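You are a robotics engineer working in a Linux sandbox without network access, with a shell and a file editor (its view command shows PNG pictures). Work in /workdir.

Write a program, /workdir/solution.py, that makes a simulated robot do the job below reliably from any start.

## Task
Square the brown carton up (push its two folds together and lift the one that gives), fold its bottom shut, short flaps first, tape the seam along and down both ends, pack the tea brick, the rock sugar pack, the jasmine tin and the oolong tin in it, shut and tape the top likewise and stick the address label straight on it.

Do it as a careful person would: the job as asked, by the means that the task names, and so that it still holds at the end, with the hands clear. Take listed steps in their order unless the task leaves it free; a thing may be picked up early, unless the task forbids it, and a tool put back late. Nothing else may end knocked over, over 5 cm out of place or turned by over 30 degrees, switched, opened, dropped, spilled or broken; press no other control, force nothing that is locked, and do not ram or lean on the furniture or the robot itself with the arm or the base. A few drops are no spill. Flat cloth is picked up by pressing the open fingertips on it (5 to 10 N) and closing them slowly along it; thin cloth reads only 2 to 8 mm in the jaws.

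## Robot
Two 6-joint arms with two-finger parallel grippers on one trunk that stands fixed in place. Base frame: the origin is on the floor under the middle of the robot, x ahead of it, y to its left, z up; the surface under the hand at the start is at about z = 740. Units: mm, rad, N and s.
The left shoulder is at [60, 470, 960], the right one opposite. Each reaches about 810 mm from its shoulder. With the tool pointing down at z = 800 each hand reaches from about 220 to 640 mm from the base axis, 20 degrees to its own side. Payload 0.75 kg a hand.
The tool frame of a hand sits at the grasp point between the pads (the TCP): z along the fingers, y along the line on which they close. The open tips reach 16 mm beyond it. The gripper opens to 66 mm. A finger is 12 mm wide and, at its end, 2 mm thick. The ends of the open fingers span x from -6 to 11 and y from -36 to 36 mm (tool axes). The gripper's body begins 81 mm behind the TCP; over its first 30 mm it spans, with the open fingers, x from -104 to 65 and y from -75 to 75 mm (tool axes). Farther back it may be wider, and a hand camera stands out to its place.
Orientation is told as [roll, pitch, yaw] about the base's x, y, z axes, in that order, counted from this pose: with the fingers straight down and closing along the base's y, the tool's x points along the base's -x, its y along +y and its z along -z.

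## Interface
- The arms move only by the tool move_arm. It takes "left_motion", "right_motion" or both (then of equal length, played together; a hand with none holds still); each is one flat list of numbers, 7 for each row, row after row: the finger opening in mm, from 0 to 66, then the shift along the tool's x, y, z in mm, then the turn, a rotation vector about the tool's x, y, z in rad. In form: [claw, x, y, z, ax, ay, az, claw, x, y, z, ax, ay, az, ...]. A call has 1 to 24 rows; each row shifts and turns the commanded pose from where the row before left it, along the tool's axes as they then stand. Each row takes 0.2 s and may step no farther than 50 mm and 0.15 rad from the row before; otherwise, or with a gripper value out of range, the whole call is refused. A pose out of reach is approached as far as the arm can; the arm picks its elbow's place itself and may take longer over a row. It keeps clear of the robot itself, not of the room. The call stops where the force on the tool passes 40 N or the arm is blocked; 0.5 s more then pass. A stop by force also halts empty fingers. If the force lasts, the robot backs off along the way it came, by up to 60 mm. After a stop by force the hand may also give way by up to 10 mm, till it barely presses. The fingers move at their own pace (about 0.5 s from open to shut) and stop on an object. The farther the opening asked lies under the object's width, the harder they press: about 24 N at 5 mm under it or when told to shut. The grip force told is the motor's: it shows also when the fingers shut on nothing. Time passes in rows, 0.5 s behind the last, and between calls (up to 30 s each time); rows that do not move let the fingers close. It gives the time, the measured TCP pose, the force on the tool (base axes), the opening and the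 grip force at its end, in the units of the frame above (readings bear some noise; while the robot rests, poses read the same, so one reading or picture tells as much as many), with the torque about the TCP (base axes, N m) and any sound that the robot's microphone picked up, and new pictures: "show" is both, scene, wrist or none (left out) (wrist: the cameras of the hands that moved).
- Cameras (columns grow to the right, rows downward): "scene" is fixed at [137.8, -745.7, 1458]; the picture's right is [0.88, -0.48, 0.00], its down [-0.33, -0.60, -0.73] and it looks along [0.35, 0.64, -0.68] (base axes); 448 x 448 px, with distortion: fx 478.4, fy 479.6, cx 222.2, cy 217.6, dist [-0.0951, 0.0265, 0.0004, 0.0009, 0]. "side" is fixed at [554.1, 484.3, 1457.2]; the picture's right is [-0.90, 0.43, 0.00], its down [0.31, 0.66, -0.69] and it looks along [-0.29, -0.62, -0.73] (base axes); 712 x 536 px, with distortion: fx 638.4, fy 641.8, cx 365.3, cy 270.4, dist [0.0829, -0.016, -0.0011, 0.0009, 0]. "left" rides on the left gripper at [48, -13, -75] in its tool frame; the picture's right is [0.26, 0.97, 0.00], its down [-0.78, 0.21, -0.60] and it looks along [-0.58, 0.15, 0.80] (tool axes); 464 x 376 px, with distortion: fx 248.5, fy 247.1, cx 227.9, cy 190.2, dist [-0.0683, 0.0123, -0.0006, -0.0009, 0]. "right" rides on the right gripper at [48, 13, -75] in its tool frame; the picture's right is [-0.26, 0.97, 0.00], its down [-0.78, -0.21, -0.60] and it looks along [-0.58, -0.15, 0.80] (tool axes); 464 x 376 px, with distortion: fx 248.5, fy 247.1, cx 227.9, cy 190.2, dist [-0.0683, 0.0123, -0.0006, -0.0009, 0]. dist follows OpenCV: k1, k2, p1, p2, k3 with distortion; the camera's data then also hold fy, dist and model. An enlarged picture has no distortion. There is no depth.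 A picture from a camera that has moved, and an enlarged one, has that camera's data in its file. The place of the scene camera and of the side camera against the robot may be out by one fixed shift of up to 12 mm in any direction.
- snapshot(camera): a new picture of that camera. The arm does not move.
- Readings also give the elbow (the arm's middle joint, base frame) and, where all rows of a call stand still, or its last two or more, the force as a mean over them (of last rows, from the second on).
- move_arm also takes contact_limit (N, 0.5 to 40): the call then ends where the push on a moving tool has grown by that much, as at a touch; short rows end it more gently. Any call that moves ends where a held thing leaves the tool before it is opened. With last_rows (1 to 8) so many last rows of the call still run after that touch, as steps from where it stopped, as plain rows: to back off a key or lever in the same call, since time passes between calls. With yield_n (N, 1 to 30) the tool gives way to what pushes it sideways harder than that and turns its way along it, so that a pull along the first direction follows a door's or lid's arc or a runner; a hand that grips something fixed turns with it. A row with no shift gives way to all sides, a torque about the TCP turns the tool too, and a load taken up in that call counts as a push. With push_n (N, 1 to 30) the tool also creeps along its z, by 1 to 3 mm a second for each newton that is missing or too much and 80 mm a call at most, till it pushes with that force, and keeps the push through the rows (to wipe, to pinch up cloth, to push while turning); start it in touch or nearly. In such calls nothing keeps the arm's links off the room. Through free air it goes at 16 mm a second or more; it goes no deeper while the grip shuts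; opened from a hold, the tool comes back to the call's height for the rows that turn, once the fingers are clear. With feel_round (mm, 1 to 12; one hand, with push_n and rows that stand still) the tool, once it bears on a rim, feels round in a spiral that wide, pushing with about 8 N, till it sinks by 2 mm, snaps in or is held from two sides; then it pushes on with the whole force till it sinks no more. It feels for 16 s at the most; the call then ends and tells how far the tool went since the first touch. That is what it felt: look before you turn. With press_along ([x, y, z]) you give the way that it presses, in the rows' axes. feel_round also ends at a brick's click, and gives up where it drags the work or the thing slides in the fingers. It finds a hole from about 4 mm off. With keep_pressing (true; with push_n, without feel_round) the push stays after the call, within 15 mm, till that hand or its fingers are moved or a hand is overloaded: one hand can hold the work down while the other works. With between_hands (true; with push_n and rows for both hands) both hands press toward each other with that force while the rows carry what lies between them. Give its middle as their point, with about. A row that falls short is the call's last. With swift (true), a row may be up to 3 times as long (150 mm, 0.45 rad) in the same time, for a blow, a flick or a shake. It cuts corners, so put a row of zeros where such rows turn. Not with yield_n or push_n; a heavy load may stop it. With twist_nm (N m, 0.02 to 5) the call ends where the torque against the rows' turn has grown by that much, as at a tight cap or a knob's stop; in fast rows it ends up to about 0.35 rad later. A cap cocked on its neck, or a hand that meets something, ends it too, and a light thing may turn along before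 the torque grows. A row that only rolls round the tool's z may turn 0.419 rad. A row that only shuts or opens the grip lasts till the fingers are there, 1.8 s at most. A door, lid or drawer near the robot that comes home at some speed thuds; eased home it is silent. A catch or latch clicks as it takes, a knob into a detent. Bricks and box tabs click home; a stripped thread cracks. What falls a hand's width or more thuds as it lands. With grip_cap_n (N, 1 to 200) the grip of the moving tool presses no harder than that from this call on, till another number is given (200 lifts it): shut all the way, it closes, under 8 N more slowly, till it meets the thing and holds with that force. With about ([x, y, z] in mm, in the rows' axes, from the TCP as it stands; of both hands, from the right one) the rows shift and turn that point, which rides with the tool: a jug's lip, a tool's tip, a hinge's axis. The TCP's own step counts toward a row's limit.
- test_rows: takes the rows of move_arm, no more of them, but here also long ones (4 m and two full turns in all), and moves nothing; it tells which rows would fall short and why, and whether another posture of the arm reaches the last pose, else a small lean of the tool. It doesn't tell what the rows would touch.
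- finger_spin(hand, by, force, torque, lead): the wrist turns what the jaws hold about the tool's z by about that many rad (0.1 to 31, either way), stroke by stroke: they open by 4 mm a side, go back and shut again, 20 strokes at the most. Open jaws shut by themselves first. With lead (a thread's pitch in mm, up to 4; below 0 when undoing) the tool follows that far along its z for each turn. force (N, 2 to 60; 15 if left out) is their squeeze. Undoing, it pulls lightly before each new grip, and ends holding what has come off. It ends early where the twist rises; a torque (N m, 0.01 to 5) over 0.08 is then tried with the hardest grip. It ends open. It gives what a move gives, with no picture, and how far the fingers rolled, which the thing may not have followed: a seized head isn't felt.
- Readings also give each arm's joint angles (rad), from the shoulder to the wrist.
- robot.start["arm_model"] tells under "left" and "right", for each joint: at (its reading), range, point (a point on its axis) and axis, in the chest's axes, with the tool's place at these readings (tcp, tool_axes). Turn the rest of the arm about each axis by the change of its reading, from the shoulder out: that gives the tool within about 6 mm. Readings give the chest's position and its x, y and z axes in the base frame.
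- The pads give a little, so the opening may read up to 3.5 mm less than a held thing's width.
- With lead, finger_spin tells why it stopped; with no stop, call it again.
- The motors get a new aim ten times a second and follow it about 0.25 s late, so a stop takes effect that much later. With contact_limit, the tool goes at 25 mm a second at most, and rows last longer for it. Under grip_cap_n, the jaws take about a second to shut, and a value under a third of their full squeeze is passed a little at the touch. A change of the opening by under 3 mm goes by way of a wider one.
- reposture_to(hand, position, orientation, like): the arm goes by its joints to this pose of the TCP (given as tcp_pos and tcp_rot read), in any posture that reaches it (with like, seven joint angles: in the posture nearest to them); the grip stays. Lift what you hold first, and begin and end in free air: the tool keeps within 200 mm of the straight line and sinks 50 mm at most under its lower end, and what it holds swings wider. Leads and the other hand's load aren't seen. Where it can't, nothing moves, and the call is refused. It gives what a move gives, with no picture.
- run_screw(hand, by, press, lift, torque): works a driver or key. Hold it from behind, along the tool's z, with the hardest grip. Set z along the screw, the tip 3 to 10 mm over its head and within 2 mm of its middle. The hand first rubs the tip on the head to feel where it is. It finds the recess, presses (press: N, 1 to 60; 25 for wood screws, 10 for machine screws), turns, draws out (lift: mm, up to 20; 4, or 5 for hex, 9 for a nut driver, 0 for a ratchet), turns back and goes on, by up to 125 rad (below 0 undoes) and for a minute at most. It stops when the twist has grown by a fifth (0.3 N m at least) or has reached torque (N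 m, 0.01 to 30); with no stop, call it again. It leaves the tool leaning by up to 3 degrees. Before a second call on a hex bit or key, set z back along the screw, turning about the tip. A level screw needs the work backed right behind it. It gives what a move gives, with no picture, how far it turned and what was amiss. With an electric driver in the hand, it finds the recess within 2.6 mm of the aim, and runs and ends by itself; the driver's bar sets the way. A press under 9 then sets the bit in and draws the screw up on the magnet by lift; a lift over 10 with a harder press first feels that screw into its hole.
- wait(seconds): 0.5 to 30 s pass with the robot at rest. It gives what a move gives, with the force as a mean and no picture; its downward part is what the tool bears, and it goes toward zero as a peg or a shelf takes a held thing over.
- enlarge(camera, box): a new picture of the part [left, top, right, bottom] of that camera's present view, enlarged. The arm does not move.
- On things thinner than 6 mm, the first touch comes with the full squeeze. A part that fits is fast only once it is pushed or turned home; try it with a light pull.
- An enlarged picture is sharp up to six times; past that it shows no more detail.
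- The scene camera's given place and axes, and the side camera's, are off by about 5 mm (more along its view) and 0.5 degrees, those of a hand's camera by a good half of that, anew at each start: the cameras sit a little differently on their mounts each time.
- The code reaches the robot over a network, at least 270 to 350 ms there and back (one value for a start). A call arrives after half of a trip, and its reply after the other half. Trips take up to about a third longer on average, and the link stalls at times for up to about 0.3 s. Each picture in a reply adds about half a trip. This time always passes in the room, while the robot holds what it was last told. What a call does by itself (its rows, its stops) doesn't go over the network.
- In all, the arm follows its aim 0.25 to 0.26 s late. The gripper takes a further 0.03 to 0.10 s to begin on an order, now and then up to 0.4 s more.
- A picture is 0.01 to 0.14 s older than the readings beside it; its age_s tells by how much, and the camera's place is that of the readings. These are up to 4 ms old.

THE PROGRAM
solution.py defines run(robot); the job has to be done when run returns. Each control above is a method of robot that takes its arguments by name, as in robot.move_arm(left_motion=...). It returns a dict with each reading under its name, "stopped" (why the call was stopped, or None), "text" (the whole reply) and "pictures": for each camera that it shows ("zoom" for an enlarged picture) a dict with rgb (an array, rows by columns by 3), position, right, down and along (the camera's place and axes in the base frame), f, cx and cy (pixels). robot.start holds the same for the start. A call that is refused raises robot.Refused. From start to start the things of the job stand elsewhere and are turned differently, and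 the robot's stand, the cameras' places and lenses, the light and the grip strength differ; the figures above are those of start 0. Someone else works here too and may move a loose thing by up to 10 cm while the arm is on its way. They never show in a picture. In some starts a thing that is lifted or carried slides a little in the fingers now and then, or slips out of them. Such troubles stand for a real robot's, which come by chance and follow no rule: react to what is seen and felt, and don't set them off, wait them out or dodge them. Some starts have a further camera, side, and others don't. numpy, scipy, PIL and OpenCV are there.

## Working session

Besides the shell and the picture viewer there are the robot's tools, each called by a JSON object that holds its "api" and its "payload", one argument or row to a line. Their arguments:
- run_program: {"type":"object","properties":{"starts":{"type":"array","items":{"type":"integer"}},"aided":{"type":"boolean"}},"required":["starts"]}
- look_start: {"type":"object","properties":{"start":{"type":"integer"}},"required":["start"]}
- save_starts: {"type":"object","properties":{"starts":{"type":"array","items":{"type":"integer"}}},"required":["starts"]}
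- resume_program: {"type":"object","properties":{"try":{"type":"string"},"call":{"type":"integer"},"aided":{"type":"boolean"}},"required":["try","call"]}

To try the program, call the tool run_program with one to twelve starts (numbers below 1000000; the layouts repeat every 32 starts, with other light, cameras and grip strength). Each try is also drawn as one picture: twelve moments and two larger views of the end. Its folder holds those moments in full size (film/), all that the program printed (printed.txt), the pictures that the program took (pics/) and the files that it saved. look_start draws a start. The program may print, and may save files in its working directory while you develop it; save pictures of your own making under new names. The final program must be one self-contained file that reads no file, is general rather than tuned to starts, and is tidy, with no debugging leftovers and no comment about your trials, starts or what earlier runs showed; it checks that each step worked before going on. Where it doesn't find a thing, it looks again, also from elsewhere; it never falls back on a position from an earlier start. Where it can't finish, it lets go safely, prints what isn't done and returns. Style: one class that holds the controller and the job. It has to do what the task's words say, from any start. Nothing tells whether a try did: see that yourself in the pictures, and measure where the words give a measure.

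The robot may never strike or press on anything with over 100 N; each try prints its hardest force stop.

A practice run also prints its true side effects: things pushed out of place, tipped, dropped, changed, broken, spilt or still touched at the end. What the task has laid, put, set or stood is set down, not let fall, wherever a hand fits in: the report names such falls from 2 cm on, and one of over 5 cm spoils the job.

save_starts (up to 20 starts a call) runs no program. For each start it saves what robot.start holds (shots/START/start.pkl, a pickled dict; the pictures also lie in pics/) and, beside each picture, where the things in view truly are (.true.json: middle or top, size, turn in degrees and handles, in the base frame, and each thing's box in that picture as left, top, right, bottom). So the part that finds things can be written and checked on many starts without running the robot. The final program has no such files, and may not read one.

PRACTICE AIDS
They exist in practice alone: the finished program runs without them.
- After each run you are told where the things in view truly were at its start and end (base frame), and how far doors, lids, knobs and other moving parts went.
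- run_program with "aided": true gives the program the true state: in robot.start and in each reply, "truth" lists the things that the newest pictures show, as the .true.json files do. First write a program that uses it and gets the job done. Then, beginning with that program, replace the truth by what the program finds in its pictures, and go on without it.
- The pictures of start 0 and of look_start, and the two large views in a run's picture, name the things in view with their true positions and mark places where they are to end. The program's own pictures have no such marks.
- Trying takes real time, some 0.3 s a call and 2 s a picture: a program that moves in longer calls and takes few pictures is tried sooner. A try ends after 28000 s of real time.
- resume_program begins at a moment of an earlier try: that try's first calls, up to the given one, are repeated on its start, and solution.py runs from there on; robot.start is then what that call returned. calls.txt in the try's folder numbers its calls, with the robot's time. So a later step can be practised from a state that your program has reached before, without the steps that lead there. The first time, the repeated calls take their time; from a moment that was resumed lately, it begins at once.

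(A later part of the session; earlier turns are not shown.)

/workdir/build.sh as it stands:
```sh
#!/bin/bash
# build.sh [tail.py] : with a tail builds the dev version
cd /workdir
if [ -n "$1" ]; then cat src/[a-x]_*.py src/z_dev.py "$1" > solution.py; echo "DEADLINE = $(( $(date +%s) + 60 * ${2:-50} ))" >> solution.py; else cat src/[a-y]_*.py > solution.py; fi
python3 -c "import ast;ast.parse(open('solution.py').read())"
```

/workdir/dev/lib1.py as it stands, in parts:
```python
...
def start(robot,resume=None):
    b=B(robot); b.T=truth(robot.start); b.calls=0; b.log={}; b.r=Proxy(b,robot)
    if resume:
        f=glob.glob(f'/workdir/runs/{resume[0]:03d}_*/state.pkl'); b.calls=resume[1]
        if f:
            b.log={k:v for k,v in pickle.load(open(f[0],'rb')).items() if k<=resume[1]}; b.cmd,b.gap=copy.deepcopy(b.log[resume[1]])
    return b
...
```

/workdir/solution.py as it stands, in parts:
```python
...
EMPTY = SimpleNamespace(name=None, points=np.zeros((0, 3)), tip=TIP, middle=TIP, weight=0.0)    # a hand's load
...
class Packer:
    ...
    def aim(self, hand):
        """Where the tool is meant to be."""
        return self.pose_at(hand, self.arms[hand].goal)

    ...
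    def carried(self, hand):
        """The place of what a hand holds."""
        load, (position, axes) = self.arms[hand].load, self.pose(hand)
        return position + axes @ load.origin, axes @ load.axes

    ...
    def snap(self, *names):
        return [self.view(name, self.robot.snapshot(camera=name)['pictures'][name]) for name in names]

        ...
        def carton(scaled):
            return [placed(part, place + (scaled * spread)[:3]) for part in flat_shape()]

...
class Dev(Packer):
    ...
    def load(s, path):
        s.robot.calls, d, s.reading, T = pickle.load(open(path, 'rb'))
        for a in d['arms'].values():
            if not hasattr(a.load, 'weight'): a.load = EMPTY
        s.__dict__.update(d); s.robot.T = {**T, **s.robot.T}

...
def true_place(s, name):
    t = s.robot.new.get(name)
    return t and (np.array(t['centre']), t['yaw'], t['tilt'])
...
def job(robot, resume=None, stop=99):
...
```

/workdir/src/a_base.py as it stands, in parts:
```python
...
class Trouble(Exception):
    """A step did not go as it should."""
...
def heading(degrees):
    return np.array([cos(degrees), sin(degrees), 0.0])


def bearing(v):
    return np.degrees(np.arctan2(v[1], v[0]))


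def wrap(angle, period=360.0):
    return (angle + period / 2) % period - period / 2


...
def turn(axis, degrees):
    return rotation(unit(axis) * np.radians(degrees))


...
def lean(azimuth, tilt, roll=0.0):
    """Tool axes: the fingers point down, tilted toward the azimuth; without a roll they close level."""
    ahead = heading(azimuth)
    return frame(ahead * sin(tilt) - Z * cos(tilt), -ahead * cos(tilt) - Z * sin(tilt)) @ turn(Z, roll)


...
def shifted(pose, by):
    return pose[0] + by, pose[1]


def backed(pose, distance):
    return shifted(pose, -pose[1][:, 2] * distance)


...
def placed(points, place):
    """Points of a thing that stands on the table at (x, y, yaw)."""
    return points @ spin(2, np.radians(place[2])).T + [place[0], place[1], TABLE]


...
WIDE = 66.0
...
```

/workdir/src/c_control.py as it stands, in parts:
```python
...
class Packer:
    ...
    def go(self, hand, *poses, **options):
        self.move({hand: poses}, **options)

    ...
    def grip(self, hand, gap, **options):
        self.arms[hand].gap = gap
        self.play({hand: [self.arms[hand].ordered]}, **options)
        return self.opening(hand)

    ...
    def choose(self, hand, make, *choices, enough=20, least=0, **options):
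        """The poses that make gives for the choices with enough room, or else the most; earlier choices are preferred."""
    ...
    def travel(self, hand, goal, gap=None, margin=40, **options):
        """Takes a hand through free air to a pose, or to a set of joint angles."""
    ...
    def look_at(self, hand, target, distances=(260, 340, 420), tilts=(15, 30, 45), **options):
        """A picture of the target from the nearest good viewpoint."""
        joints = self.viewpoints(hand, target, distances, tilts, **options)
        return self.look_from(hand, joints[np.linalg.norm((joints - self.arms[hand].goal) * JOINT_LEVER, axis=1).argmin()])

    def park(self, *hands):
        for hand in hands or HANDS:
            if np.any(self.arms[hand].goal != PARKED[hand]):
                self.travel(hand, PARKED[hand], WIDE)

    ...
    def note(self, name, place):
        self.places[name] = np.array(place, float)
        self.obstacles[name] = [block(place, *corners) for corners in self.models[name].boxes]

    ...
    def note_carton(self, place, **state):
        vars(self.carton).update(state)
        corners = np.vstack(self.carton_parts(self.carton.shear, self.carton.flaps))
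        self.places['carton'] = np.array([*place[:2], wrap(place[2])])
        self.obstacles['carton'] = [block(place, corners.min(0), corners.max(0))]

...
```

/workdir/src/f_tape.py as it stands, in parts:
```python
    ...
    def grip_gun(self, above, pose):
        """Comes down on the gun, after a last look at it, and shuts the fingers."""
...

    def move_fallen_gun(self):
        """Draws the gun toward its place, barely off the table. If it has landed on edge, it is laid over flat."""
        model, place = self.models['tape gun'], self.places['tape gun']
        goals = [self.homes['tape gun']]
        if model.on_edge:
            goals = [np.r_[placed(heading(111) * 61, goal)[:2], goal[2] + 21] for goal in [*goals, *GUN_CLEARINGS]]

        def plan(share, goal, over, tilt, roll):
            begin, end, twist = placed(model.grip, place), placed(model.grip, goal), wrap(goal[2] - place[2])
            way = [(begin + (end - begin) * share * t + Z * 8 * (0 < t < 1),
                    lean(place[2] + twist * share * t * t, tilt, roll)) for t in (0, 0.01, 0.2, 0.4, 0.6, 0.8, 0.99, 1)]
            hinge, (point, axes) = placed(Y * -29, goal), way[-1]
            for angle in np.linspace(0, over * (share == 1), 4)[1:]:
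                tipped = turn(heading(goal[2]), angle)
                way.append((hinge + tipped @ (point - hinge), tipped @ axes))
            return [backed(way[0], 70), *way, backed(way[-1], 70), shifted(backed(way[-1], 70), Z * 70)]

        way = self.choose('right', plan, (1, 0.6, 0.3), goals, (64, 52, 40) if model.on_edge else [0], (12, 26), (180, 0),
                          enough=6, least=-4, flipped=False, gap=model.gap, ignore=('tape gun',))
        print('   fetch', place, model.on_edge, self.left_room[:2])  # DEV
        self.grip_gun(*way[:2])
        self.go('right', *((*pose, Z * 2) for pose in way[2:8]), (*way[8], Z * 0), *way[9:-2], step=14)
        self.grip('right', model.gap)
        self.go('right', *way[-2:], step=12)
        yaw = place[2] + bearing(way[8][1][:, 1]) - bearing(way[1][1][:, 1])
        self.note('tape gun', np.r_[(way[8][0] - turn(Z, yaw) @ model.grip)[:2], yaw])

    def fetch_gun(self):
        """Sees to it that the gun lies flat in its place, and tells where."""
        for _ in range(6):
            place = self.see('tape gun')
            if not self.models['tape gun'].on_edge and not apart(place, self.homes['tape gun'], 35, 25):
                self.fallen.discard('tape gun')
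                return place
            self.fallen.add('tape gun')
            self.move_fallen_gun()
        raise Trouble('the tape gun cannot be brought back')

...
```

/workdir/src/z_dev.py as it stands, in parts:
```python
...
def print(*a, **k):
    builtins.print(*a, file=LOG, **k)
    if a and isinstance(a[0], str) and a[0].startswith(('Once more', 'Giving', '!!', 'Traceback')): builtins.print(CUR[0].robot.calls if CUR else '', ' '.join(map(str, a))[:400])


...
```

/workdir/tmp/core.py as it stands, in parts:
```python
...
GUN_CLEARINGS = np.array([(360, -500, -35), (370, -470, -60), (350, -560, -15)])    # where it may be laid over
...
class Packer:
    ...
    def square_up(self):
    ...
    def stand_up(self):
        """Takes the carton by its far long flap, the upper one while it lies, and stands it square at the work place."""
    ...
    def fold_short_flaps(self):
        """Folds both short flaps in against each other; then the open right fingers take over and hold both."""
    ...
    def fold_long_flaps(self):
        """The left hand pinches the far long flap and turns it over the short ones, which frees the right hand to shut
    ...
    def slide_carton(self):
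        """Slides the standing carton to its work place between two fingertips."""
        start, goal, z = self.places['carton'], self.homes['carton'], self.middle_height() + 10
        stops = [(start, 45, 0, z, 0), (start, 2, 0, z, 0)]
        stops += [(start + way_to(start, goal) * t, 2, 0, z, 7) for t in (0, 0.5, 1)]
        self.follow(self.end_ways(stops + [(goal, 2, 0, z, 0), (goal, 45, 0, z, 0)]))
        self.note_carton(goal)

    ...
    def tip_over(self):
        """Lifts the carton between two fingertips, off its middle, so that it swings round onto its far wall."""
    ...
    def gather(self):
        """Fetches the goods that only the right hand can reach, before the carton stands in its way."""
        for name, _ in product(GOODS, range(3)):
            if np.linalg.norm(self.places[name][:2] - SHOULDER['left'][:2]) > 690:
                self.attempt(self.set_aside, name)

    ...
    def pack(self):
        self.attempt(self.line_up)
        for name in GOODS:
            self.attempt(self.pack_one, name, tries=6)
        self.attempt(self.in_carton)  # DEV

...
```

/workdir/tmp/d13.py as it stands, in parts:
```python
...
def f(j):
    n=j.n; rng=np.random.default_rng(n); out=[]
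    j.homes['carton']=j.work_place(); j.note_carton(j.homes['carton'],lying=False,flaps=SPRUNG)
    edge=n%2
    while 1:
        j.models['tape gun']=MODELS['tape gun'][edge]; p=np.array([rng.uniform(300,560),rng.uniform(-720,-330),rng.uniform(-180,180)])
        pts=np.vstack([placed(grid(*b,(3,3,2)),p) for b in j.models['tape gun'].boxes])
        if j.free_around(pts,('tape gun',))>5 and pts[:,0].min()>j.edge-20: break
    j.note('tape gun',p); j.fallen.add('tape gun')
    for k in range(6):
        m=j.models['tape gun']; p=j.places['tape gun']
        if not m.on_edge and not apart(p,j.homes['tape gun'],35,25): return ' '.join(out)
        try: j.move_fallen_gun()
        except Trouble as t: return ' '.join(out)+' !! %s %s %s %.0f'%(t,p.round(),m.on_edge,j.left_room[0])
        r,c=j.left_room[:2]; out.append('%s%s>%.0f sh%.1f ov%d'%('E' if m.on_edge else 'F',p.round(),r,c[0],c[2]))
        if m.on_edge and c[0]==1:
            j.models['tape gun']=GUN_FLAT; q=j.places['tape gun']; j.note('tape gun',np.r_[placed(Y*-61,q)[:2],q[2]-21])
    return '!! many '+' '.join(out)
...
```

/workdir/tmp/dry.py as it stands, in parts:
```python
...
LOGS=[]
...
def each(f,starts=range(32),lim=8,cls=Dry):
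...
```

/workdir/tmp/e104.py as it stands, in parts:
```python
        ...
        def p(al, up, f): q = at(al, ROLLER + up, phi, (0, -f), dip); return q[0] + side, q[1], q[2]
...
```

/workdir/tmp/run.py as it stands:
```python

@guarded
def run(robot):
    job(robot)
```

```bash
cd /workdir; python3 - <<'EOF'
def sub(path, old, new, count=1):
    s = open(path).read()
    assert s.count(old) >= 1, (path, old[:60])
    open(path, 'w').write(s.replace(old, new) if count == 0 else s.replace(old, new, count))
f = 'src/f_tape.py'
s = open(f).read()
a, b = s.index("    def move_fallen_gun"), s.index("    def fetch_gun")
s = s[:a] + '''    def way_home(self):
        """Poses that draw the fallen gun to its place, or a part of the way. One on edge is then laid over flat."""
        model, place = self.models['tape gun'], self.places['tape gun']
        goals = [self.homes['tape gun']]
        if model.on_edge:
            goals = [np.r_[placed(heading(111) * 61, goal)[:2], goal[2] + 21] for goal in [*goals, *GUN_CLEARINGS]]

        def plan(share, goal, over, tilt, roll):
            begin, end, twist = placed(model.grip, place), placed(model.grip, goal), wrap(goal[2] - place[2])
            way = [(begin + (end - begin) * share * t + Z * 8 * (0 < t < 1),
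                    lean(place[2] + twist * share * t * t, tilt, roll)) for t in (0, 0.01, 0.2, 0.4, 0.6, 0.8, 0.99, 1)]
            hinge, (point, axes) = placed(Y * -29, goal), way[-1]
            for angle in np.linspace(0, over * (share == 1), 4)[1:]:
                tipped = turn(heading(goal[2]), angle)
                way.append((hinge + tipped @ (point - hinge), tipped @ axes))
            return [backed(way[0], 70), *way, backed(way[-1], 70), shifted(backed(way[-1], 70), Z * 70)]

        for share in (1, 0.6, 0.3):
            with suppress(Trouble):
                return self.choose('right', partial(plan, share), goals, (64, 52, 40) if model.on_edge else [0], (12, 26),
                                   (180, 0), enough=8, least=-2, flipped=False, gap=model.gap, ignore=('tape gun',))
        raise Trouble('the tape gun is out of reach')

    def move_fallen_gun(self):
        model, place, way = self.models['tape gun'], self.places['tape gun'], self.way_home()
        print('   fetch', place, model.on_edge, self.left_room[:2])  # DEV
        self.grip_gun(*way[:2])
        self.go('right', *((*pose, Z * 2) for pose in way[2:8]), (*way[8], Z * 0), *way[9:-2], step=14)
        self.grip('right', model.gap)
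        self.go('right', *way[-2:], step=12)
        yaw = wrap(place[2] + bearing(way[8][1][:, 1]) - bearing(way[1][1][:, 1]))
        self.note('tape gun', np.r_[(way[8][0] - turn(Z, yaw) @ model.grip)[:2], yaw])

''' + s[b:]
open(f, 'w').write(s)
t='tmp/d13.py'
sub(t, "out.append('%s%s>%.0f sh%.1f ov%d'%('E' if m.on_edge else 'F',p.round(),r,c[0],c[2]))", "w=j.left_room[2]; out.append('%s%s>%.0f ov%d'%('E' if m.on_edge else 'F',p.round(),r,c[1]))")
sub(t, "if m.on_edge and c[0]==1:", "if m.on_edge and np.linalg.norm(w[8][0]-w[11][0])>5:")
EOF
export OMP_NUM_THREADS=1; time python3 tmp/d13.py | cut -c1-220 | grep E
cat > tmp/d14.py <<'EOF'
from dry import *
class D(Dry):
    def opening(s,h): return s.models[s.cur].width-1 if getattr(s,'cur',0) else 3
    def pick(s,h,name,*a): s.cur=name; super().pick(h,name,*a); s.held={name}
    def in_carton(s): s.park('left'); s.look_at('right', placed(Z * 25, s.places['carton']), (320, 370, 420), (0, 8), margin=35); return []
    def look_from(s,h,g): s.travel(h,g,WIDE)
    def attempt(s,step,*a,tries=1): return step(*a)
def f(j):
    out=[]
    j.gather(); j.cur=0; j.held=set(); j.square_up(); j.stand_up(); j.fold_short_flaps(); j.fold_long_flaps()
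    for off in ((70,-10,30),(-40,50,-20),(0,-80,0),(60,60,10)):
        j.park(); j.note_carton(j.homes['carton']+off)
        try: j.slide_carton(); out.append('ok')
        except Trouble as t: out.append(str(t)[4:12])
    j.park(); j.worst={}; j.note_carton(j.homes['carton']); j.tip_over(); j.stand_up(); j.pack(); j.cur=0; j.held=set()
    for off in ((70,-10,30),(-40,50,-20),(0,-80,0),(60,60,10)):
        j.park(); j.note_carton(j.homes['carton']+off); w=dict(j.worst)
        try: j.slide_carton(); out.append('ok')
        except Trouble as t: out.append(str(t)[4:12])
        j.worst=w
    return ' '.join(out)+' relays %d'%sum('carry' in l or 'slide' in l for l in LOGS)
each(f,starts=range(0,32,3),cls=D,lim=0)
EOF
time python3 tmp/d14.py | cut -c1-250
```

```text
1 E[ 433. -349. -128.]>26 ov64 | 
3 E[ 451. -683.  -24.]>26 ov64 F[ 360. -500.  -35.]>8 ov0 | 
5 E[ 509. -405.    6.]>26 ov64 F[ 360. -500.  -35.]>8 ov0 | 
7 E[ 422. -602.  -80.]>26 ov64 F[ 360. -500.  -35.]>8 ov0 | 
9 E[ 502. -441.  150.]>32 ov52 | 
11 E[ 333. -525.   37.]>22 ov64 | 
13 E[ 556. -608.  113.]>26 ov64 F[ 360. -500.  -35.]>8 ov0 | 
15 E[ 480. -402.  -56.]>12 ov64 | 
17 E[ 520. -657.   21.]>25 ov52 | 
19 E[ 409. -359.  -81.]>18 ov64 | 
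21 E[ 503. -484.   76.]>15 ov64 | 
23 E[ 480. -470. -134.]>26 ov64 F[ 360. -500.  -35.]>8 ov0 | 
25 E[ 396. -719. -110.]>16 ov64 | 
27 E[ 481. -598. -136.]>22 ov64 | 
29 E[ 313. -523.    7.]>10 ov52 | 
31 E[ 535. -694.   62.]>26 ov64 F[ 360. -500.  -35.]>8 ov0 | 
0 right ha ok ok ok right ha ok ok ok relays 2 | pick l tea brick -8; pick l rock sugar pack -18; pick r jasmine tin -18; pick r oolong tin -18
3 ok ok ok ok ok ok ok ok relays 3 | pick l tea brick -8; pick l rock sugar pack -18; pick l oolong tin -18; pick r jasmine tin -18
6 ok ok ok ok ok ok ok ok relays 4 | pick l tea brick -8; pick l rock sugar pack -18; pick l jasmine tin -18; pick r oolong tin -18
9 ok ok ok ok ok ok ok ok relays 2 | pick l tea brick -8; pick l oolong tin -18; pick r rock sugar pack -16; pick r jasmine tin -18
12 ok ok ok ok ok ok ok ok relays 4 | pick l tea brick -8; pick l rock sugar pack -18; pick l oolong tin -18; pick r jasmine tin -18; slide_goods l oolong tin -0
15 ok ok ok ok ok ok ok ok relays 3 | pick l tea brick -8; pick l rock sugar pack -18; pick l oolong tin -18; pick r jasmine tin -18
18 ok ok ok ok ok ok ok ok relays 4 | slide_goods l tea brick -0; pick l tea brick -8; pick l rock sugar pack -18; pick l jasmine tin -18; pick r oolong tin -18
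21 ok ok ok ok ok ok ok ok relays 4 | pick l tea brick -8; pick l rock sugar pack -18; pick l jasmine tin -18; pick l oolong tin -18
24 ok ok ok ok ok ok ok ok relays 2 | pick l tea brick -8; pick l rock sugar pack -18; pick r jasmine tin -18; pick r oolong tin -18
27 ok ok ok ok ok ok ok ok relays 2 | pick l tea brick -8; pick l rock sugar pack -18; pick r jasmine tin -18; pick r oolong tin -18
30 ok ok ok ok ok ok ok ok relays 3 | pick l tea brick -8; pick l rock sugar pack -18; pick l oolong tin -18; pick r jasmine tin -18
real	0m4.195s
user	0m6.632s
sys	0m0.361s

real	1m25.524s
user	2m36.039s
sys	0m2.903s
```

```bash
cd /workdir
python3 - <<'EOF'
import pickle
fp={s:list(pickle.load(open(f'/workdir/shots/{s}/start.pkl','rb'))['left_tcp_pos']) for s in (5,9,13)}
open('/workdir/tmp/run.py','w').write('''
FP = %r
def which(robot):
    return next((s for s, p in FP.items() if np.abs(np.array(p) - robot.start['left_tcp_pos']).max() < 1.5), None)

def drops(robot, s):
    j = job(robot, stop=0)
    for k in range(5):
        print('==== drop', k)
        j.attempt(j.take_gun)
        p, a = j.aim('right')
        to = [(430, -520, 1000), (400, -560, 1080), (450, -560, 960), (420, -600, 1040), (440, -500, 1120)][(k + s) %% 5]
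        j.go('right', (np.array(to, float), turn(Z, [0, 25, -20, 40, 10][k]) @ a), step=25)
        j.grip('right', 50) if k %% 2 else j.grip('right', 30)
        j.robot.wait(seconds=3); j.grip('right', 60); j.snap('scene')
        j.note('tape gun', np.r_[j.carried('right')[0][:2], 0]); j.fallen.add('tape gun'); j.arms['right'].load = EMPTY
        print('   fell', j.true_place('red tape gun'), j.robot.T['red tape gun']['handles'])
        try:
            j.attempt(j.put_gun_back, tries=3)
        except Trouble as t:
            print('!! drop', k, t); j.snap(*j.cameras); return
        print('!! ok', k, j.true_place('red tape gun'), j.robot.T['red tape gun']['handles'], j.homes['tape gun'])

def slides(j):
    home = j.homes['carton']
    for goal in (home + (45, -15, 22), home):
        j.homes['carton'] = goal; print('==== slide to', goal); j.attempt(j.line_up)

@guarded
def run(robot):
    s = which(robot)
    if s in (5, 9):
        return drops(robot, s)
    if s == 13:
        for name in ('tape', 'label'):
            setattr(Dev, name, lambda j, f=getattr(Packer, name), name=name: (None if name == 'tape' and j.carton.sealed else slides(j), f(j)))
    job(robot)
''' % fp)
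print(fp)
EOF
./build.sh tmp/run.py 48; python3 -m pyflakes solution.py 2>/dev/null | head
```

```text
{5: [327.8, 133.0, 1040.2], 9: [339.1, 100.3, 1035.7], 13: [360.6, 211.5, 1018.6]}
```

{"api": "run_program", "payload": {
  "starts": [3,14,16,22,26,1,2,31,13,18,5,9],
  "aided": true
}}

```text
start 3: the program ran to its end; ended at 1087 s after 490 calls; force stops 5, the hardest at 41 N; side effects: parcel back is still touched; picture: runs/105_start3/film.png
truly, at the start (base frame, mm): brown carton middle [470.0, -90.0, 742.0], turned -90.0 degrees; tea brick middle [472.0, 83.0, 753.0], turned -73.0 degrees; brown carton inside top [425.0, -90.0, 823.0], turned -90.0 degrees; rock sugar pack middle [514.0, 300.0, 758.0], turned 166.0 degrees; jasmine tin middle [347.0, 98.0, 760.0], turned -3.0 degrees; oolong tin middle [474.0, 212.0, 760.0], turned 18.0 degrees; address label middle [652.0, 158.0, 815.0], turned -117.0 degrees; brown carton left bottom flap middle [383.0, -60.0, 748.0], turned to 0.0 degrees (shut 90.0, open 0.0); brown carton front bottom flap middle [379.0, -90.0, 742.0], turned to 0.0 degrees (shut 90.0, open 0.0); brown carton left wall middle [470.0, -60.0, 748.0], turned to 2.0 degrees (shut 90.0, open 0.0); brown carton back bottom flap middle [379.0, -250.0, 751.0], turned to 0.0 degrees (shut 90.0, open 0.0); brown carton right bottom flap middle [383.0, -280.0, 745.0], turned to -0.0 degrees (shut 90.0, open 0.0); brown carton back wall middle [470.0, -250.0, 751.0], turned to 178.0 degrees (shut 90.0, open 0.0); brown carton right wall middle [470.0, -280.0, 745.0], turned to 2.0 degrees (shut 90.0, open 0.0); brown carton left top flap middle [557.0, -60.0, 748.0], turned to 0.0 degrees (shut 90.0, open 0.0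); brown carton front top flap middle [561.0, -90.0, 742.0], turned to 0.0 degrees (shut 90.0, open 0.0)
truly, at the end (base frame, mm): brown carton middle [420.0, -102.0, 742.0], turned -75.0 degrees; tea brick middle [469.0, 89.0, 753.0], turned -74.0 degrees; brown carton inside top [377.0, -114.0, 823.0], turned -75.0 degrees; rock sugar pack middle [514.0, 300.0, 758.0], turned 166.0 degrees; jasmine tin middle [347.0, 98.0, 760.0], turned -3.0 degrees; oolong tin middle [474.0, 212.0, 760.0], turned 18.0 degrees; address label middle [652.0, 158.0, 815.0], turned -117.0 degrees; brown carton left wall middle [412.0, -73.0, 748.0], turned to 2.0 degrees (shut 90.0, open 0.0); red tape gun middle [564.0, -452.0, 769.0], turned 26.0 degrees; brown carton back wall middle [462.0, -256.0, 751.0], turned to 178.0 degrees (shut 90.0, open 0.0); brown carton right bottom flap middle [386.0, -309.0, 745.0], turned to 0.0 degrees (shut 90.0, open 0.0); brown carton right top flap middle [555.0, -262.0, 745.0], turned to 0.0 degrees (shut 90.0, open 0.0); brown carton left top flap middle [496.0, -50.0, 748.0], turned to 0.0 degrees (shut 90.0, open 0.0); brown carton left bottom flap middle [327.0, -97.0, 748.0], turned to 0.3 degrees (shut 90.0, open 0.0); brown carton back bottom flap middle [374.0, -281.0, 751.0], turned to 0.1 degrees (shut 90.0, open 0.0); brown carton back top flap middle [550.0, -232.0, 751.0], turned to 0.0 degrees (shut 90.0, open 0.0)
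truly, parts that move: brown carton left bottom flap turns from 90 (shut) to 0 (open) degrees: 0 at the start, 0 to 0.4 on the way, 0.3 at the end; brown carton front bottom flap turns from 90 (shut) to 0 (open) degrees: 0 at the start, 0 to 0.1 on the way, 0 at the end; brown carton left wall turns from 90 (shut) to 0 (open) degrees: 2 at the start, 2 to 2 on the way, 2 at the end; brown carton back bottom flap turns from 90 (shut) to 0 (open) degrees: 0 at the start, 0 to 0.1 on the way, 0.1 at the end; brown carton right bottom flap turns from 90 (shut) to 0 (open) degrees: -0 at the start, -0 to -0 on the way, 0 at the end; brown carton back wall turns from 90 (shut) to 0 (open) degrees: 178 at the start, 178 to 178 on the way, 178 at the end; brown carton right wall turns from 90 (shut) to 0 (open) degrees: 2 at the start, 2 to 2 on the way, 2 at the end; brown carton left top flap turns from 90 (shut) to 0 (open) degrees: 0 at the start, 0 to 0 on the way, 0 at the end
115 Once more, as the arm stopped: stopped in row 4 (left hand): the force on the tool passed its limit at 40 N (the readings are from after the stop); the commanded pose is now the measured one.
189 Once more, as the arm stopped: stopped in row 3 (left hand): the force on the tool passed its limit at 41 N (the readings are from after the stop); the commanded pose is now the measured one.
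260 Once more, as the arm stopped: stopped in row 4 (left hand): the force on the tool passed its limit at 40 N (the readings are from after the stop); the commanded pose is now the measured one.
332 Once more, as the right fingertips came down on something.
411 Once more, as the arm stopped: stopped in row 5 (left hand): the force on the tool passed its limit at 40 N (the readings are from after the stop); the commanded pose is now the measured one.
486 !! step 2 squaring the carton up: the arm stopped: stopped in row 4 (left hand): the force on the tool passed its limit at 40 N (the readings are from after the stop); the commanded pose is now the measured one ['attempt', 'once', 'open_tube', 'move', 'play']

start 14: the program ran to its end; ended at 1515 s after 714 calls; force stops 0; side effects: none; picture: runs/105_start14/film.png
truly, at the start (base frame, mm): brown carton middle [420.0, -190.0, 742.0], turned -90.0 degrees; tea brick middle [423.0, -9.0, 753.0], turned -104.0 degrees; brown carton inside top [375.0, -190.0, 823.0], turned -90.0 degrees; rock sugar pack middle [457.0, 124.0, 758.0], turned -18.0 degrees; jasmine tin middle [320.0, 5.0, 760.0], turned -80.0 degrees; oolong tin middle [329.0, 166.0, 760.0], turned -129.0 degrees; address label middle [583.0, 60.0, 815.0], turned -90.0 degrees; brown carton back wall middle [420.0, -350.0, 751.0], turned to 178.0 degrees (shut 90.0, open 0.0); brown carton back top flap middle [511.0, -350.0, 751.0], turned to 0.0 degrees (shut 90.0, open 0.0); brown carton right wall middle [420.0, -380.0, 745.0], turned to 2.0 degrees (shut 90.0, open 0.0); brown carton left wall middle [420.0, -160.0, 748.0], turned to 2.0 degrees (shut 90.0, open 0.0); brown carton front top flap middle [511.0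, -190.0, 742.0], turned to 0.0 degrees (shut 90.0, open 0.0); brown carton right top flap middle [507.0, -380.0, 745.0], turned to -0.0 degrees (shut 90.0, open 0.0); brown carton back bottom flap middle [329.0, -350.0, 751.0], turned to 0.0 degrees (shut 90.0, open 0.0); brown carton left top flap middle [507.0, -160.0, 748.0], turned to 0.0 degrees (shut 90.0, open 0.0); brown carton right bottom flap middle [333.0, -380.0, 745.0], turned to -0.0 degrees (shut 90.0, open 0.0)
truly, at the end (base frame, mm): brown carton middle [494.0, -192.0, 792.0], turned -71.0 degrees; address label middle [451.0, -205.0, 845.0], turned -160.0 degrees; brown carton back top flap middle [379.0, -233.0, 843.0], turned to 90.0 degrees (shut 90.0, open 0.0); brown carton right top flap middle [441.0, -286.0, 839.0], turned to 90.0 degrees (shut 90.0, open 0.0); brown carton back wall middle [340.0, -246.0, 792.0], turned to 90.3 degrees (shut 90.0, open 0.0); brown carton right wall middle [454.0, -325.0, 792.0], turned to 89.7 degrees (shut 90.0, open 0.0); brown carton front top flap middle [456.0, -205.0, 843.0], turned to 90.2 degrees (shut 90.0, open 0.0); brown carton left top flap middle [394.0, -152.0, 839.0], turned to 90.0 degrees (shut 90.0, open 0.0); brown carton left wall middle [380.0, -114.0, 792.0], turned to 89.7 degrees (shut 90.0, open 0.0); red tape gun middle [448.0, -590.0, 769.0], turned 12.0 degrees; label feeder middle [616.0, 60.0, 777.0], turned -90.0 degrees
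truly, parts that move: brown carton back wall turns from 90 (shut) to 0 (open) degrees: 178 at the start, 45 to 178 on the way, 90.3 at the end; brown carton back top flap turns from 90 (shut) to 0 (open) degrees: 0 at the start, -0.5 to 90.3 on the way, 90 at the end; brown carton right wall turns from 90 (shut) to 0 (open) degrees: 2 at the start, 2 to 135 on the way, 89.7 at the end; brown carton left wall turns from 90 (shut) to 0 (open) degrees: 2 at the start, 2 to 135 on the way, 89.7 at the end; brown carton front top flap turns from 90 (shut) to 0 (open) degrees: 0 at the start, -2.1 to 90.3 on the way, 90.2 at the end; brown carton right top flap turns from 90 (shut) to 0 (open) degrees: -0 at the start, -0 to 105.2 on the way, 90 at the end; brown carton back bottom flap turns from 90 (shut) to 0 (open) degrees: 0 at the start, -1.6 to 90.3 on the way, 90 at the end; brown carton left top flap turns from 90 (shut) to 0 (open) degrees: 0 at the start, 0 to 113.9 on the way, 90 at the end
418 Once more, as the oolong tin has been moved.
567 Once more, as the tape broke off.
done 714 calls, cpu 110

start 16: the program ran to its end; ended at 1498 s after 737 calls; force stops 0; side effects: none; picture: runs/105_start16/film.png
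truly, at the start (base frame, mm): brown carton middle [421.0, -119.0, 742.0], turned -72.0 degrees; tea brick middle [494.0, 77.0, 753.0], turned 1.0 degrees; brown carton inside top [378.0, -133.0, 823.0], turned -72.0 degrees; rock sugar pack middle [440.0, 230.0, 758.0], turned -89.0 degrees; jasmine tin middle [387.0, 59.0, 760.0], turned 147.0 degrees; oolong tin middle [320.0, 281.0, 760.0], turned -87.0 degrees; address label middle [644.0, 178.0, 815.0], turned -69.0 degrees; brown carton left bottom flap middle [328.0, -117.0, 748.0], turned to 0.0 degrees (shut 90.0, open 0.0); brown carton left wall middle [411.0, -90.0, 748.0], turned to 2.0 degrees (shut 90.0, open 0.0); brown carton front bottom flap middle [334.0, -147.0, 742.0], turned to 0.0 degrees (shut 90.0, open 0.0); brown carton left top flap middle [495.0, -64.0, 748.0], turned to 0.0 degrees (shut 90.0, open 0.0); brown carton front top flap middle [508.0, -91.0, 742.0], turned to 0.0 degrees (shut 90.0, open 0.0); brown carton back bottom flap middle [382.0, -299.0, 751.0], turned to 0.0 degrees (shut 90.0, open 0.0); brown carton back wall middle [469.0, -271.0, 751.0], turned to 178.0 degrees (shut 90.0, open 0.0); brown carton right bottom flap middle [395.0, -327.0, 745.0], turned to -0.0 degrees (shut 90.0, open 0.0); brown carton right wall middle [478.0, -300.0, 745.0], turned to 2.0 degrees (shut 90.0, open 0.0)
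truly, at the end (base frame, mm): brown carton middle [479.0, -177.0, 792.0], turned -69.0 degrees; address label middle [437.0, -195.0, 845.0], turned -159.0 degrees; brown carton back top flap middle [364.0, -220.0, 843.0], turned to 89.9 degrees (shut 90.0, open 0.0); brown carton right top flap middle [428.0, -272.0, 839.0], turned to 89.9 degrees (shut 90.0, open 0.0); brown carton back wall middle [326.0, -235.0, 792.0], turned to 89.6 degrees (shut 90.0, open 0.0); brown carton right wall middle [442.0, -310.0, 792.0], turned to 90.4 degrees (shut 90.0, open 0.0); brown carton front top flap middle [441.0, -192.0, 843.0], turned to 90.2 degrees (shut 90.0, open 0.0); brown carton left top flap middle [377.0, -140.0, 839.0], turned to 89.9 degrees (shut 90.0, open 0.0); brown carton left wall middle [362.0, -101.0, 792.0], turned to 90.4 degrees (shut 90.0, open 0.0); red tape gun middle [535.0, -522.0, 769.0], turned 2.0 degrees
truly, parts that move: brown carton left bottom flap turns from 90 (shut) to 0 (open) degrees: 0 at the start, 0 to 119.2 on the way, 89.7 at the end; brown carton left wall turns from 90 (shut) to 0 (open) degrees: 2 at the start, 2 to 135 on the way, 90.4 at the end; brown carton front bottom flap turns from 90 (shut) to 0 (open) degrees: 0 at the start, 0 to 90.3 on the way, 90 at the end; brown carton left top flap turns from 90 (shut) to 0 (open) degrees: 0 at the start, 0 to 113.7 on the way, 89.9 at the end; brown carton front top flap turns from 90 (shut) to 0 (open) degrees: 0 at the start, -2.1 to 90.3 on the way, 90.2 at the end; brown carton back bottom flap turns from 90 (shut) to 0 (open) degrees: 0 at the start, -2.4 to 90.3 on the way, 90.1 at the end; brown carton back wall turns from 90 (shut) to 0 (open) degrees: 178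 at the start, 45 to 178 on the way, 89.6 at the end; brown carton right bottom flap turns from 90 (shut) to 0 (open) degrees: -0 at the start, -0 to 104.2 on the way, 89.7 at the end
453 Once more, as the arm stopped: stopped in row 4 (right hand): the held thing left the tool; the commanded pose is now the measured one.
done 737 calls, cpu 105

start 22: the program ran to its end; ended at 1287 s after 664 calls; force stops 1, the hardest at 40 N; side effects: none; picture: runs/105_start22/film.png
truly, at the start (base frame, mm): tea brick middle [380.0, 277.0, 753.0], turned -147.0 degrees; brown carton inside top [322.0, -234.0, 823.0], turned -9.0 degrees; rock sugar pack middle [387.0, 172.0, 758.0], turned 82.0 degrees; jasmine tin middle [384.0, 66.0, 760.0], turned 44.0 degrees; oolong tin middle [537.0, 33.0, 760.0], turned -167.0 degrees; address label middle [514.0, 261.0, 815.0], turned -89.0 degrees; brown carton left wall middle [299.0, -185.0, 748.0], turned to 2.0 degrees (shut 90.0, open 0.0); brown carton left top flap middle [313.0, -99.0, 748.0], turned to 0.0 degrees (shut 90.0, open 0.0); brown carton front top flap middle [344.0, -100.0, 742.0], turned to 0.0 degrees (shut 90.0, open 0.0); brown carton left bottom flap middle [285.0, -272.0, 748.0], turned to 0.0 degrees (shut 90.0, open 0.0); brown carton front bottom flap middle [315.0, -280.0, 742.0], turned to 0.0 degrees (shut 90.0, open 0.0); label feeder middle [547.0, 262.0, 777.0], turned -89.0 degrees; brown carton back wall middle [487.0, -216.0, 751.0], turned to 178.0 degrees (shut 90.0, open 0.0); brown carton back top flap middle [502.0, -126.0, 751.0], turned to 0.0 degrees (shut 90.0, open 0.0); brown carton back bottom flap middle [472.0, -306.0, 751.0], turned to 0.0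 degrees (shut 90.0, open 0.0); brown carton right wall middle [517.0, -221.0, 745.0], turned to 2.0 degrees (shut 90.0, open 0.0)
truly, at the end (base frame, mm): brown carton middle [474.0, -171.0, 792.0], turned -70.0 degrees; tea brick middle [409.0, -154.0, 760.0], turned 69.0 degrees; rock sugar pack middle [387.0, -244.0, 765.0], turned -112.0 degrees; oolong tin middle [341.0, -148.0, 767.0], turned 19.0 degrees; address label middle [514.0, 261.0, 815.0], turned -89.0 degrees; red tape gun middle [732.0, -690.0, 769.0], turned 42.0 degrees; brown carton left top flap middle [373.0, -132.0, 841.0], turned to 87.3 degrees (shut 90.0, open 0.0); brown carton left wall middle [359.0, -94.0, 792.0], turned to 89.9 degrees (shut 90.0, open 0.0); label feeder middle [547.0, 262.0, 777.0], turned -89.0 degrees; brown carton front top flap middle [444.0, -182.0, 868.0], turned to 52.1 degrees (shut 90.0, open 0.0); brown carton back top flap middle [350.0, -216.0, 868.0], turned to 52.1 degrees (shut 90.0, open 0.0)
truly, parts that move: brown carton left wall turns from 90 (shut) to 0 (open) degrees: 2 at the start, 2 to 135 on the way, 89.9 at the end; brown carton left top flap turns from 90 (shut) to 0 (open) degrees: 0 at the start, 0 to 114.6 on the way, 87.3 at the end; brown carton front top flap turns from 90 (shut) to 0 (open) degrees: 0 at the start, -2.3 to 90.3 on the way, 52.1 at the end; brown carton left bottom flap turns from 90 (shut) to 0 (open) degrees: 0 at the start, 0 to 110.8 on the way, 89.7 at the end; brown carton front bottom flap turns from 90 (shut) to 0 (open) degrees: 0 at the start, -0.3 to 90.3 on the way, 90 at the end; brown carton back wall turns from 90 (shut) to 0 (open) degrees: 178 at the start, 45 to 178 on the way, 90.1 at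 the end; brown carton back top flap turns from 90 (shut) to 0 (open) degrees: 0 at the start, -0.6 to 90.3 on the way, 52.1 at the end; brown carton back bottom flap turns from 90 (shut) to 0 (open) degrees: 0 at the start, -2.8 to 90.3 on the way, 90 at the end
73 Once more, as the arm stopped: stopped in row 4 (left hand): the force on the tool passed its limit at 40 N (the readings are from after the stop); the commanded pose is now the measured one.
455 Once more, as the arm stopped: stopped in row 4 (left hand): the held thing left the tool; the commanded pose is now the measured one.
588 Once more, as the tape gun is not in the hand.
605 Once more, as the tape gun is out of reach.
616 Once more, as the tape gun is out of reach.
627 Once more, as the tape gun is out of reach.
638 Once more, as the tape gun is out of reach.
649 Once more, as the tape gun is out of reach.
660 !! step 10 taping the top: the tape gun is out of reach ['attempt', 'tape_once', 'take_gun', 'fetch_gun', 'move_fallen_gun', 'way_home']

start 26: the program ran to its end; ended at 1472 s after 693 calls; force stops 0; side effects: none; picture: runs/105_start26/film.png
truly, at the start (base frame, mm): brown carton middle [478.0, -203.0, 742.0], turned -76.0 degrees; tea brick middle [399.0, -20.0, 753.0], turned 44.0 degrees; brown carton inside top [434.0, -214.0, 823.0], turned -76.0 degrees; rock sugar pack middle [400.0, 83.0, 758.0], turned 89.0 degrees; jasmine tin middle [294.0, 65.0, 760.0], turned -40.0 degrees; oolong tin middle [301.0, 167.0, 760.0], turned 73.0 degrees; address label middle [523.0, 42.0, 815.0], turned -56.0 degrees; brown carton left bottom flap middle [386.0, -194.0, 748.0], turned to 0.0 degrees (shut 90.0, open 0.0); brown carton front bottom flap middle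 [389.0, -224.0, 742.0], turned to 0.0 degrees (shut 90.0, open 0.0); brown carton left wall middle [471.0, -174.0, 748.0], turned to 2.0 degrees (shut 90.0, open 0.0); brown carton back bottom flap middle [426.0, -380.0, 751.0], turned to 0.0 degrees (shut 90.0, open 0.0); brown carton back wall middle [515.0, -359.0, 751.0], turned to 178.0 degrees (shut 90.0, open 0.0); label feeder middle [550.0, 60.0, 777.0], turned -56.0 degrees; brown carton right bottom flap middle [437.0, -408.0, 745.0], turned to -0.0 degrees (shut 90.0, open 0.0); brown carton left top flap middle [556.0, -153.0, 748.0], turned to 0.0 degrees (shut 90.0, open 0.0); brown carton front top flap middle [567.0, -182.0, 742.0], turned to 0.0 degrees (shut 90.0, open 0.0)
truly, at the end (base frame, mm): brown carton middle [487.0, -179.0, 792.0], turned -70.0 degrees; address label middle [441.0, -194.0, 845.0], turned -161.0 degrees; brown carton back top flap middle [371.0, -220.0, 843.0], turned to 89.9 degrees (shut 90.0, open 0.0); brown carton right top flap middle [434.0, -273.0, 839.0], turned to 90.0 degrees (shut 90.0, open 0.0); brown carton back wall middle [333.0, -233.0, 792.0], turned to 90.0 degrees (shut 90.0, open 0.0); brown carton right wall middle [447.0, -312.0, 792.0], turned to 90.0 degrees (shut 90.0, open 0.0); brown carton front top flap middle [449.0, -192.0, 843.0], turned to 90.3 degrees (shut 90.0, open 0.0); brown carton left top flap middle [386.0, -139.0, 839.0], turned to 90.0 degrees (shut 90.0, open 0.0); brown carton left wall middle [373.0, -101.0, 792.0], turned to 90.0 degrees (shut 90.0, open 0.0); label feeder middle [550.0, 60.0, 777.0], turned -56.0 degrees; red tape gun middle [449.0, -613.0, 769.0], turned 7.0 degrees
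truly, parts that move: brown carton left bottom flap turns from 90 (shut) to 0 (open) degrees: 0 at the start, 0 to 118.5 on the way, 89.7 at the end; brown carton front bottom flap turns from 90 (shut) to 0 (open) degrees: 0 at the start, -3.1 to 90.3 on the way, 90 at the end; brown carton left wall turns from 90 (shut) to 0 (open) degrees: 2 at the start, 2 to 135 on the way, 90 at the end; brown carton back bottom flap turns from 90 (shut) to 0 (open) degrees: 0 at the start, -3.6 to 90.3 on the way, 90 at the end; brown carton back wall turns from 90 (shut) to 0 (open) degrees: 178 at the start, 45 to 178 on the way, 90 at the end; brown carton right bottom flap turns from 90 (shut) to 0 (open) degrees: -0 at the start, -0 to 107.7 on the way, 89.7 at the end; brown carton left top flap turns from 90 (shut) to 0 (open) degrees: 0 at the start, 0 to 116.4 on the way, 90 at the end; brown carton front top flap turns from 90 (shut) to 0 (open) degrees: 0 at the start, -2.1 to 90.3 on the way, 90.3 at the end
45 Once more, as the arm stopped: left hand out of reach, approached as far as the arm can: row 16 (row 16: the arm would meet the robot's body; short by 3.0 mm and 0.0 rad).
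385 Once more, as the jasmine tin has been moved.
396 Once more, as the arm stopped: right hand out of reach, approached as far as the arm can: row 1 (row 1: the arm would meet the robot's body; short by 3.0 mm and 0.0 rad).
412 Once more, as the arm stopped: right hand out of reach, approached as far as the arm can: row 1 (row 1: the arm would meet the robot's body; short by 10.0 mm and 0.0 rad).
427 Once more, as the arm stopped: right hand out of reach, approached as far as the arm can: row 1 (row 1: the arm would meet the robot's body; short by 6.0 mm and 0.0 rad).
done 693 calls, cpu 111

start 1: the program ran to its end; ended at 1270 s after 600 calls; force stops 0; side effects: none; picture: runs/105_start1/film.png
truly, at the start (base frame, mm): brown carton middle [474.0, -174.0, 742.0], turned -78.0 degrees; tea brick middle [422.0, 230.0, 753.0], turned -153.0 degrees; brown carton inside top [431.0, -184.0, 823.0], turned -78.0 degrees; rock sugar pack middle [436.0, 127.0, 758.0], turned 81.0 degrees; jasmine tin middle [324.0, 6.0, 760.0], turned 132.0 degrees; oolong tin middle [342.0, 131.0, 760.0], turned -93.0 degrees; address label middle [539.0, 207.0, 815.0], turned -60.0 degrees; label feeder middle [568.0, 223.0, 777.0], turned -60.0 degrees; brown carton left bottom flap middle [382.0, -163.0, 748.0], turned to 0.0 degrees (shut 90.0, open 0.0); brown carton front bottom flap middle [385.0, -194.0, 742.0], turned to 0.0 degrees (shut 90.0, open 0.0); brown carton left wall middle [468.0, -145.0, 748.0], turned to 2.0 degrees (shut 90.0, open 0.0); brown carton back bottom flap middle [418.0, -350.0, 751.0], turned to 0.0 degrees (shut 90.0, open 0.0); brown carton back wall middle [508.0, -331.0, 751.0], turned to 178.0 degrees (shut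 90.0, open 0.0); brown carton right bottom flap middle [429.0, -378.0, 745.0], turned to -0.0 degrees (shut 90.0, open 0.0); brown carton left top flap middle [553.0, -127.0, 748.0], turned to 0.0 degrees (shut 90.0, open 0.0); brown carton front top flap middle [563.0, -155.0, 742.0], turned to 0.0 degrees (shut 90.0, open 0.0)
truly, at the end (base frame, mm): brown carton middle [479.0, -180.0, 792.0], turned -70.0 degrees; address label middle [539.0, 207.0, 815.0], turned -60.0 degrees; red tape gun middle [479.0, -837.0, 767.0], turned -154.0 degrees; brown carton left top flap middle [378.0, -141.0, 839.0], turned to 90.0 degrees (shut 90.0, open 0.0); brown carton left wall middle [364.0, -102.0, 792.0], turned to 89.9 degrees (shut 90.0, open 0.0); label feeder middle [568.0, 223.0, 777.0], turned -60.0 degrees; brown carton front top flap middle [441.0, -193.0, 843.0], turned to 90.3 degrees (shut 90.0, open 0.0)
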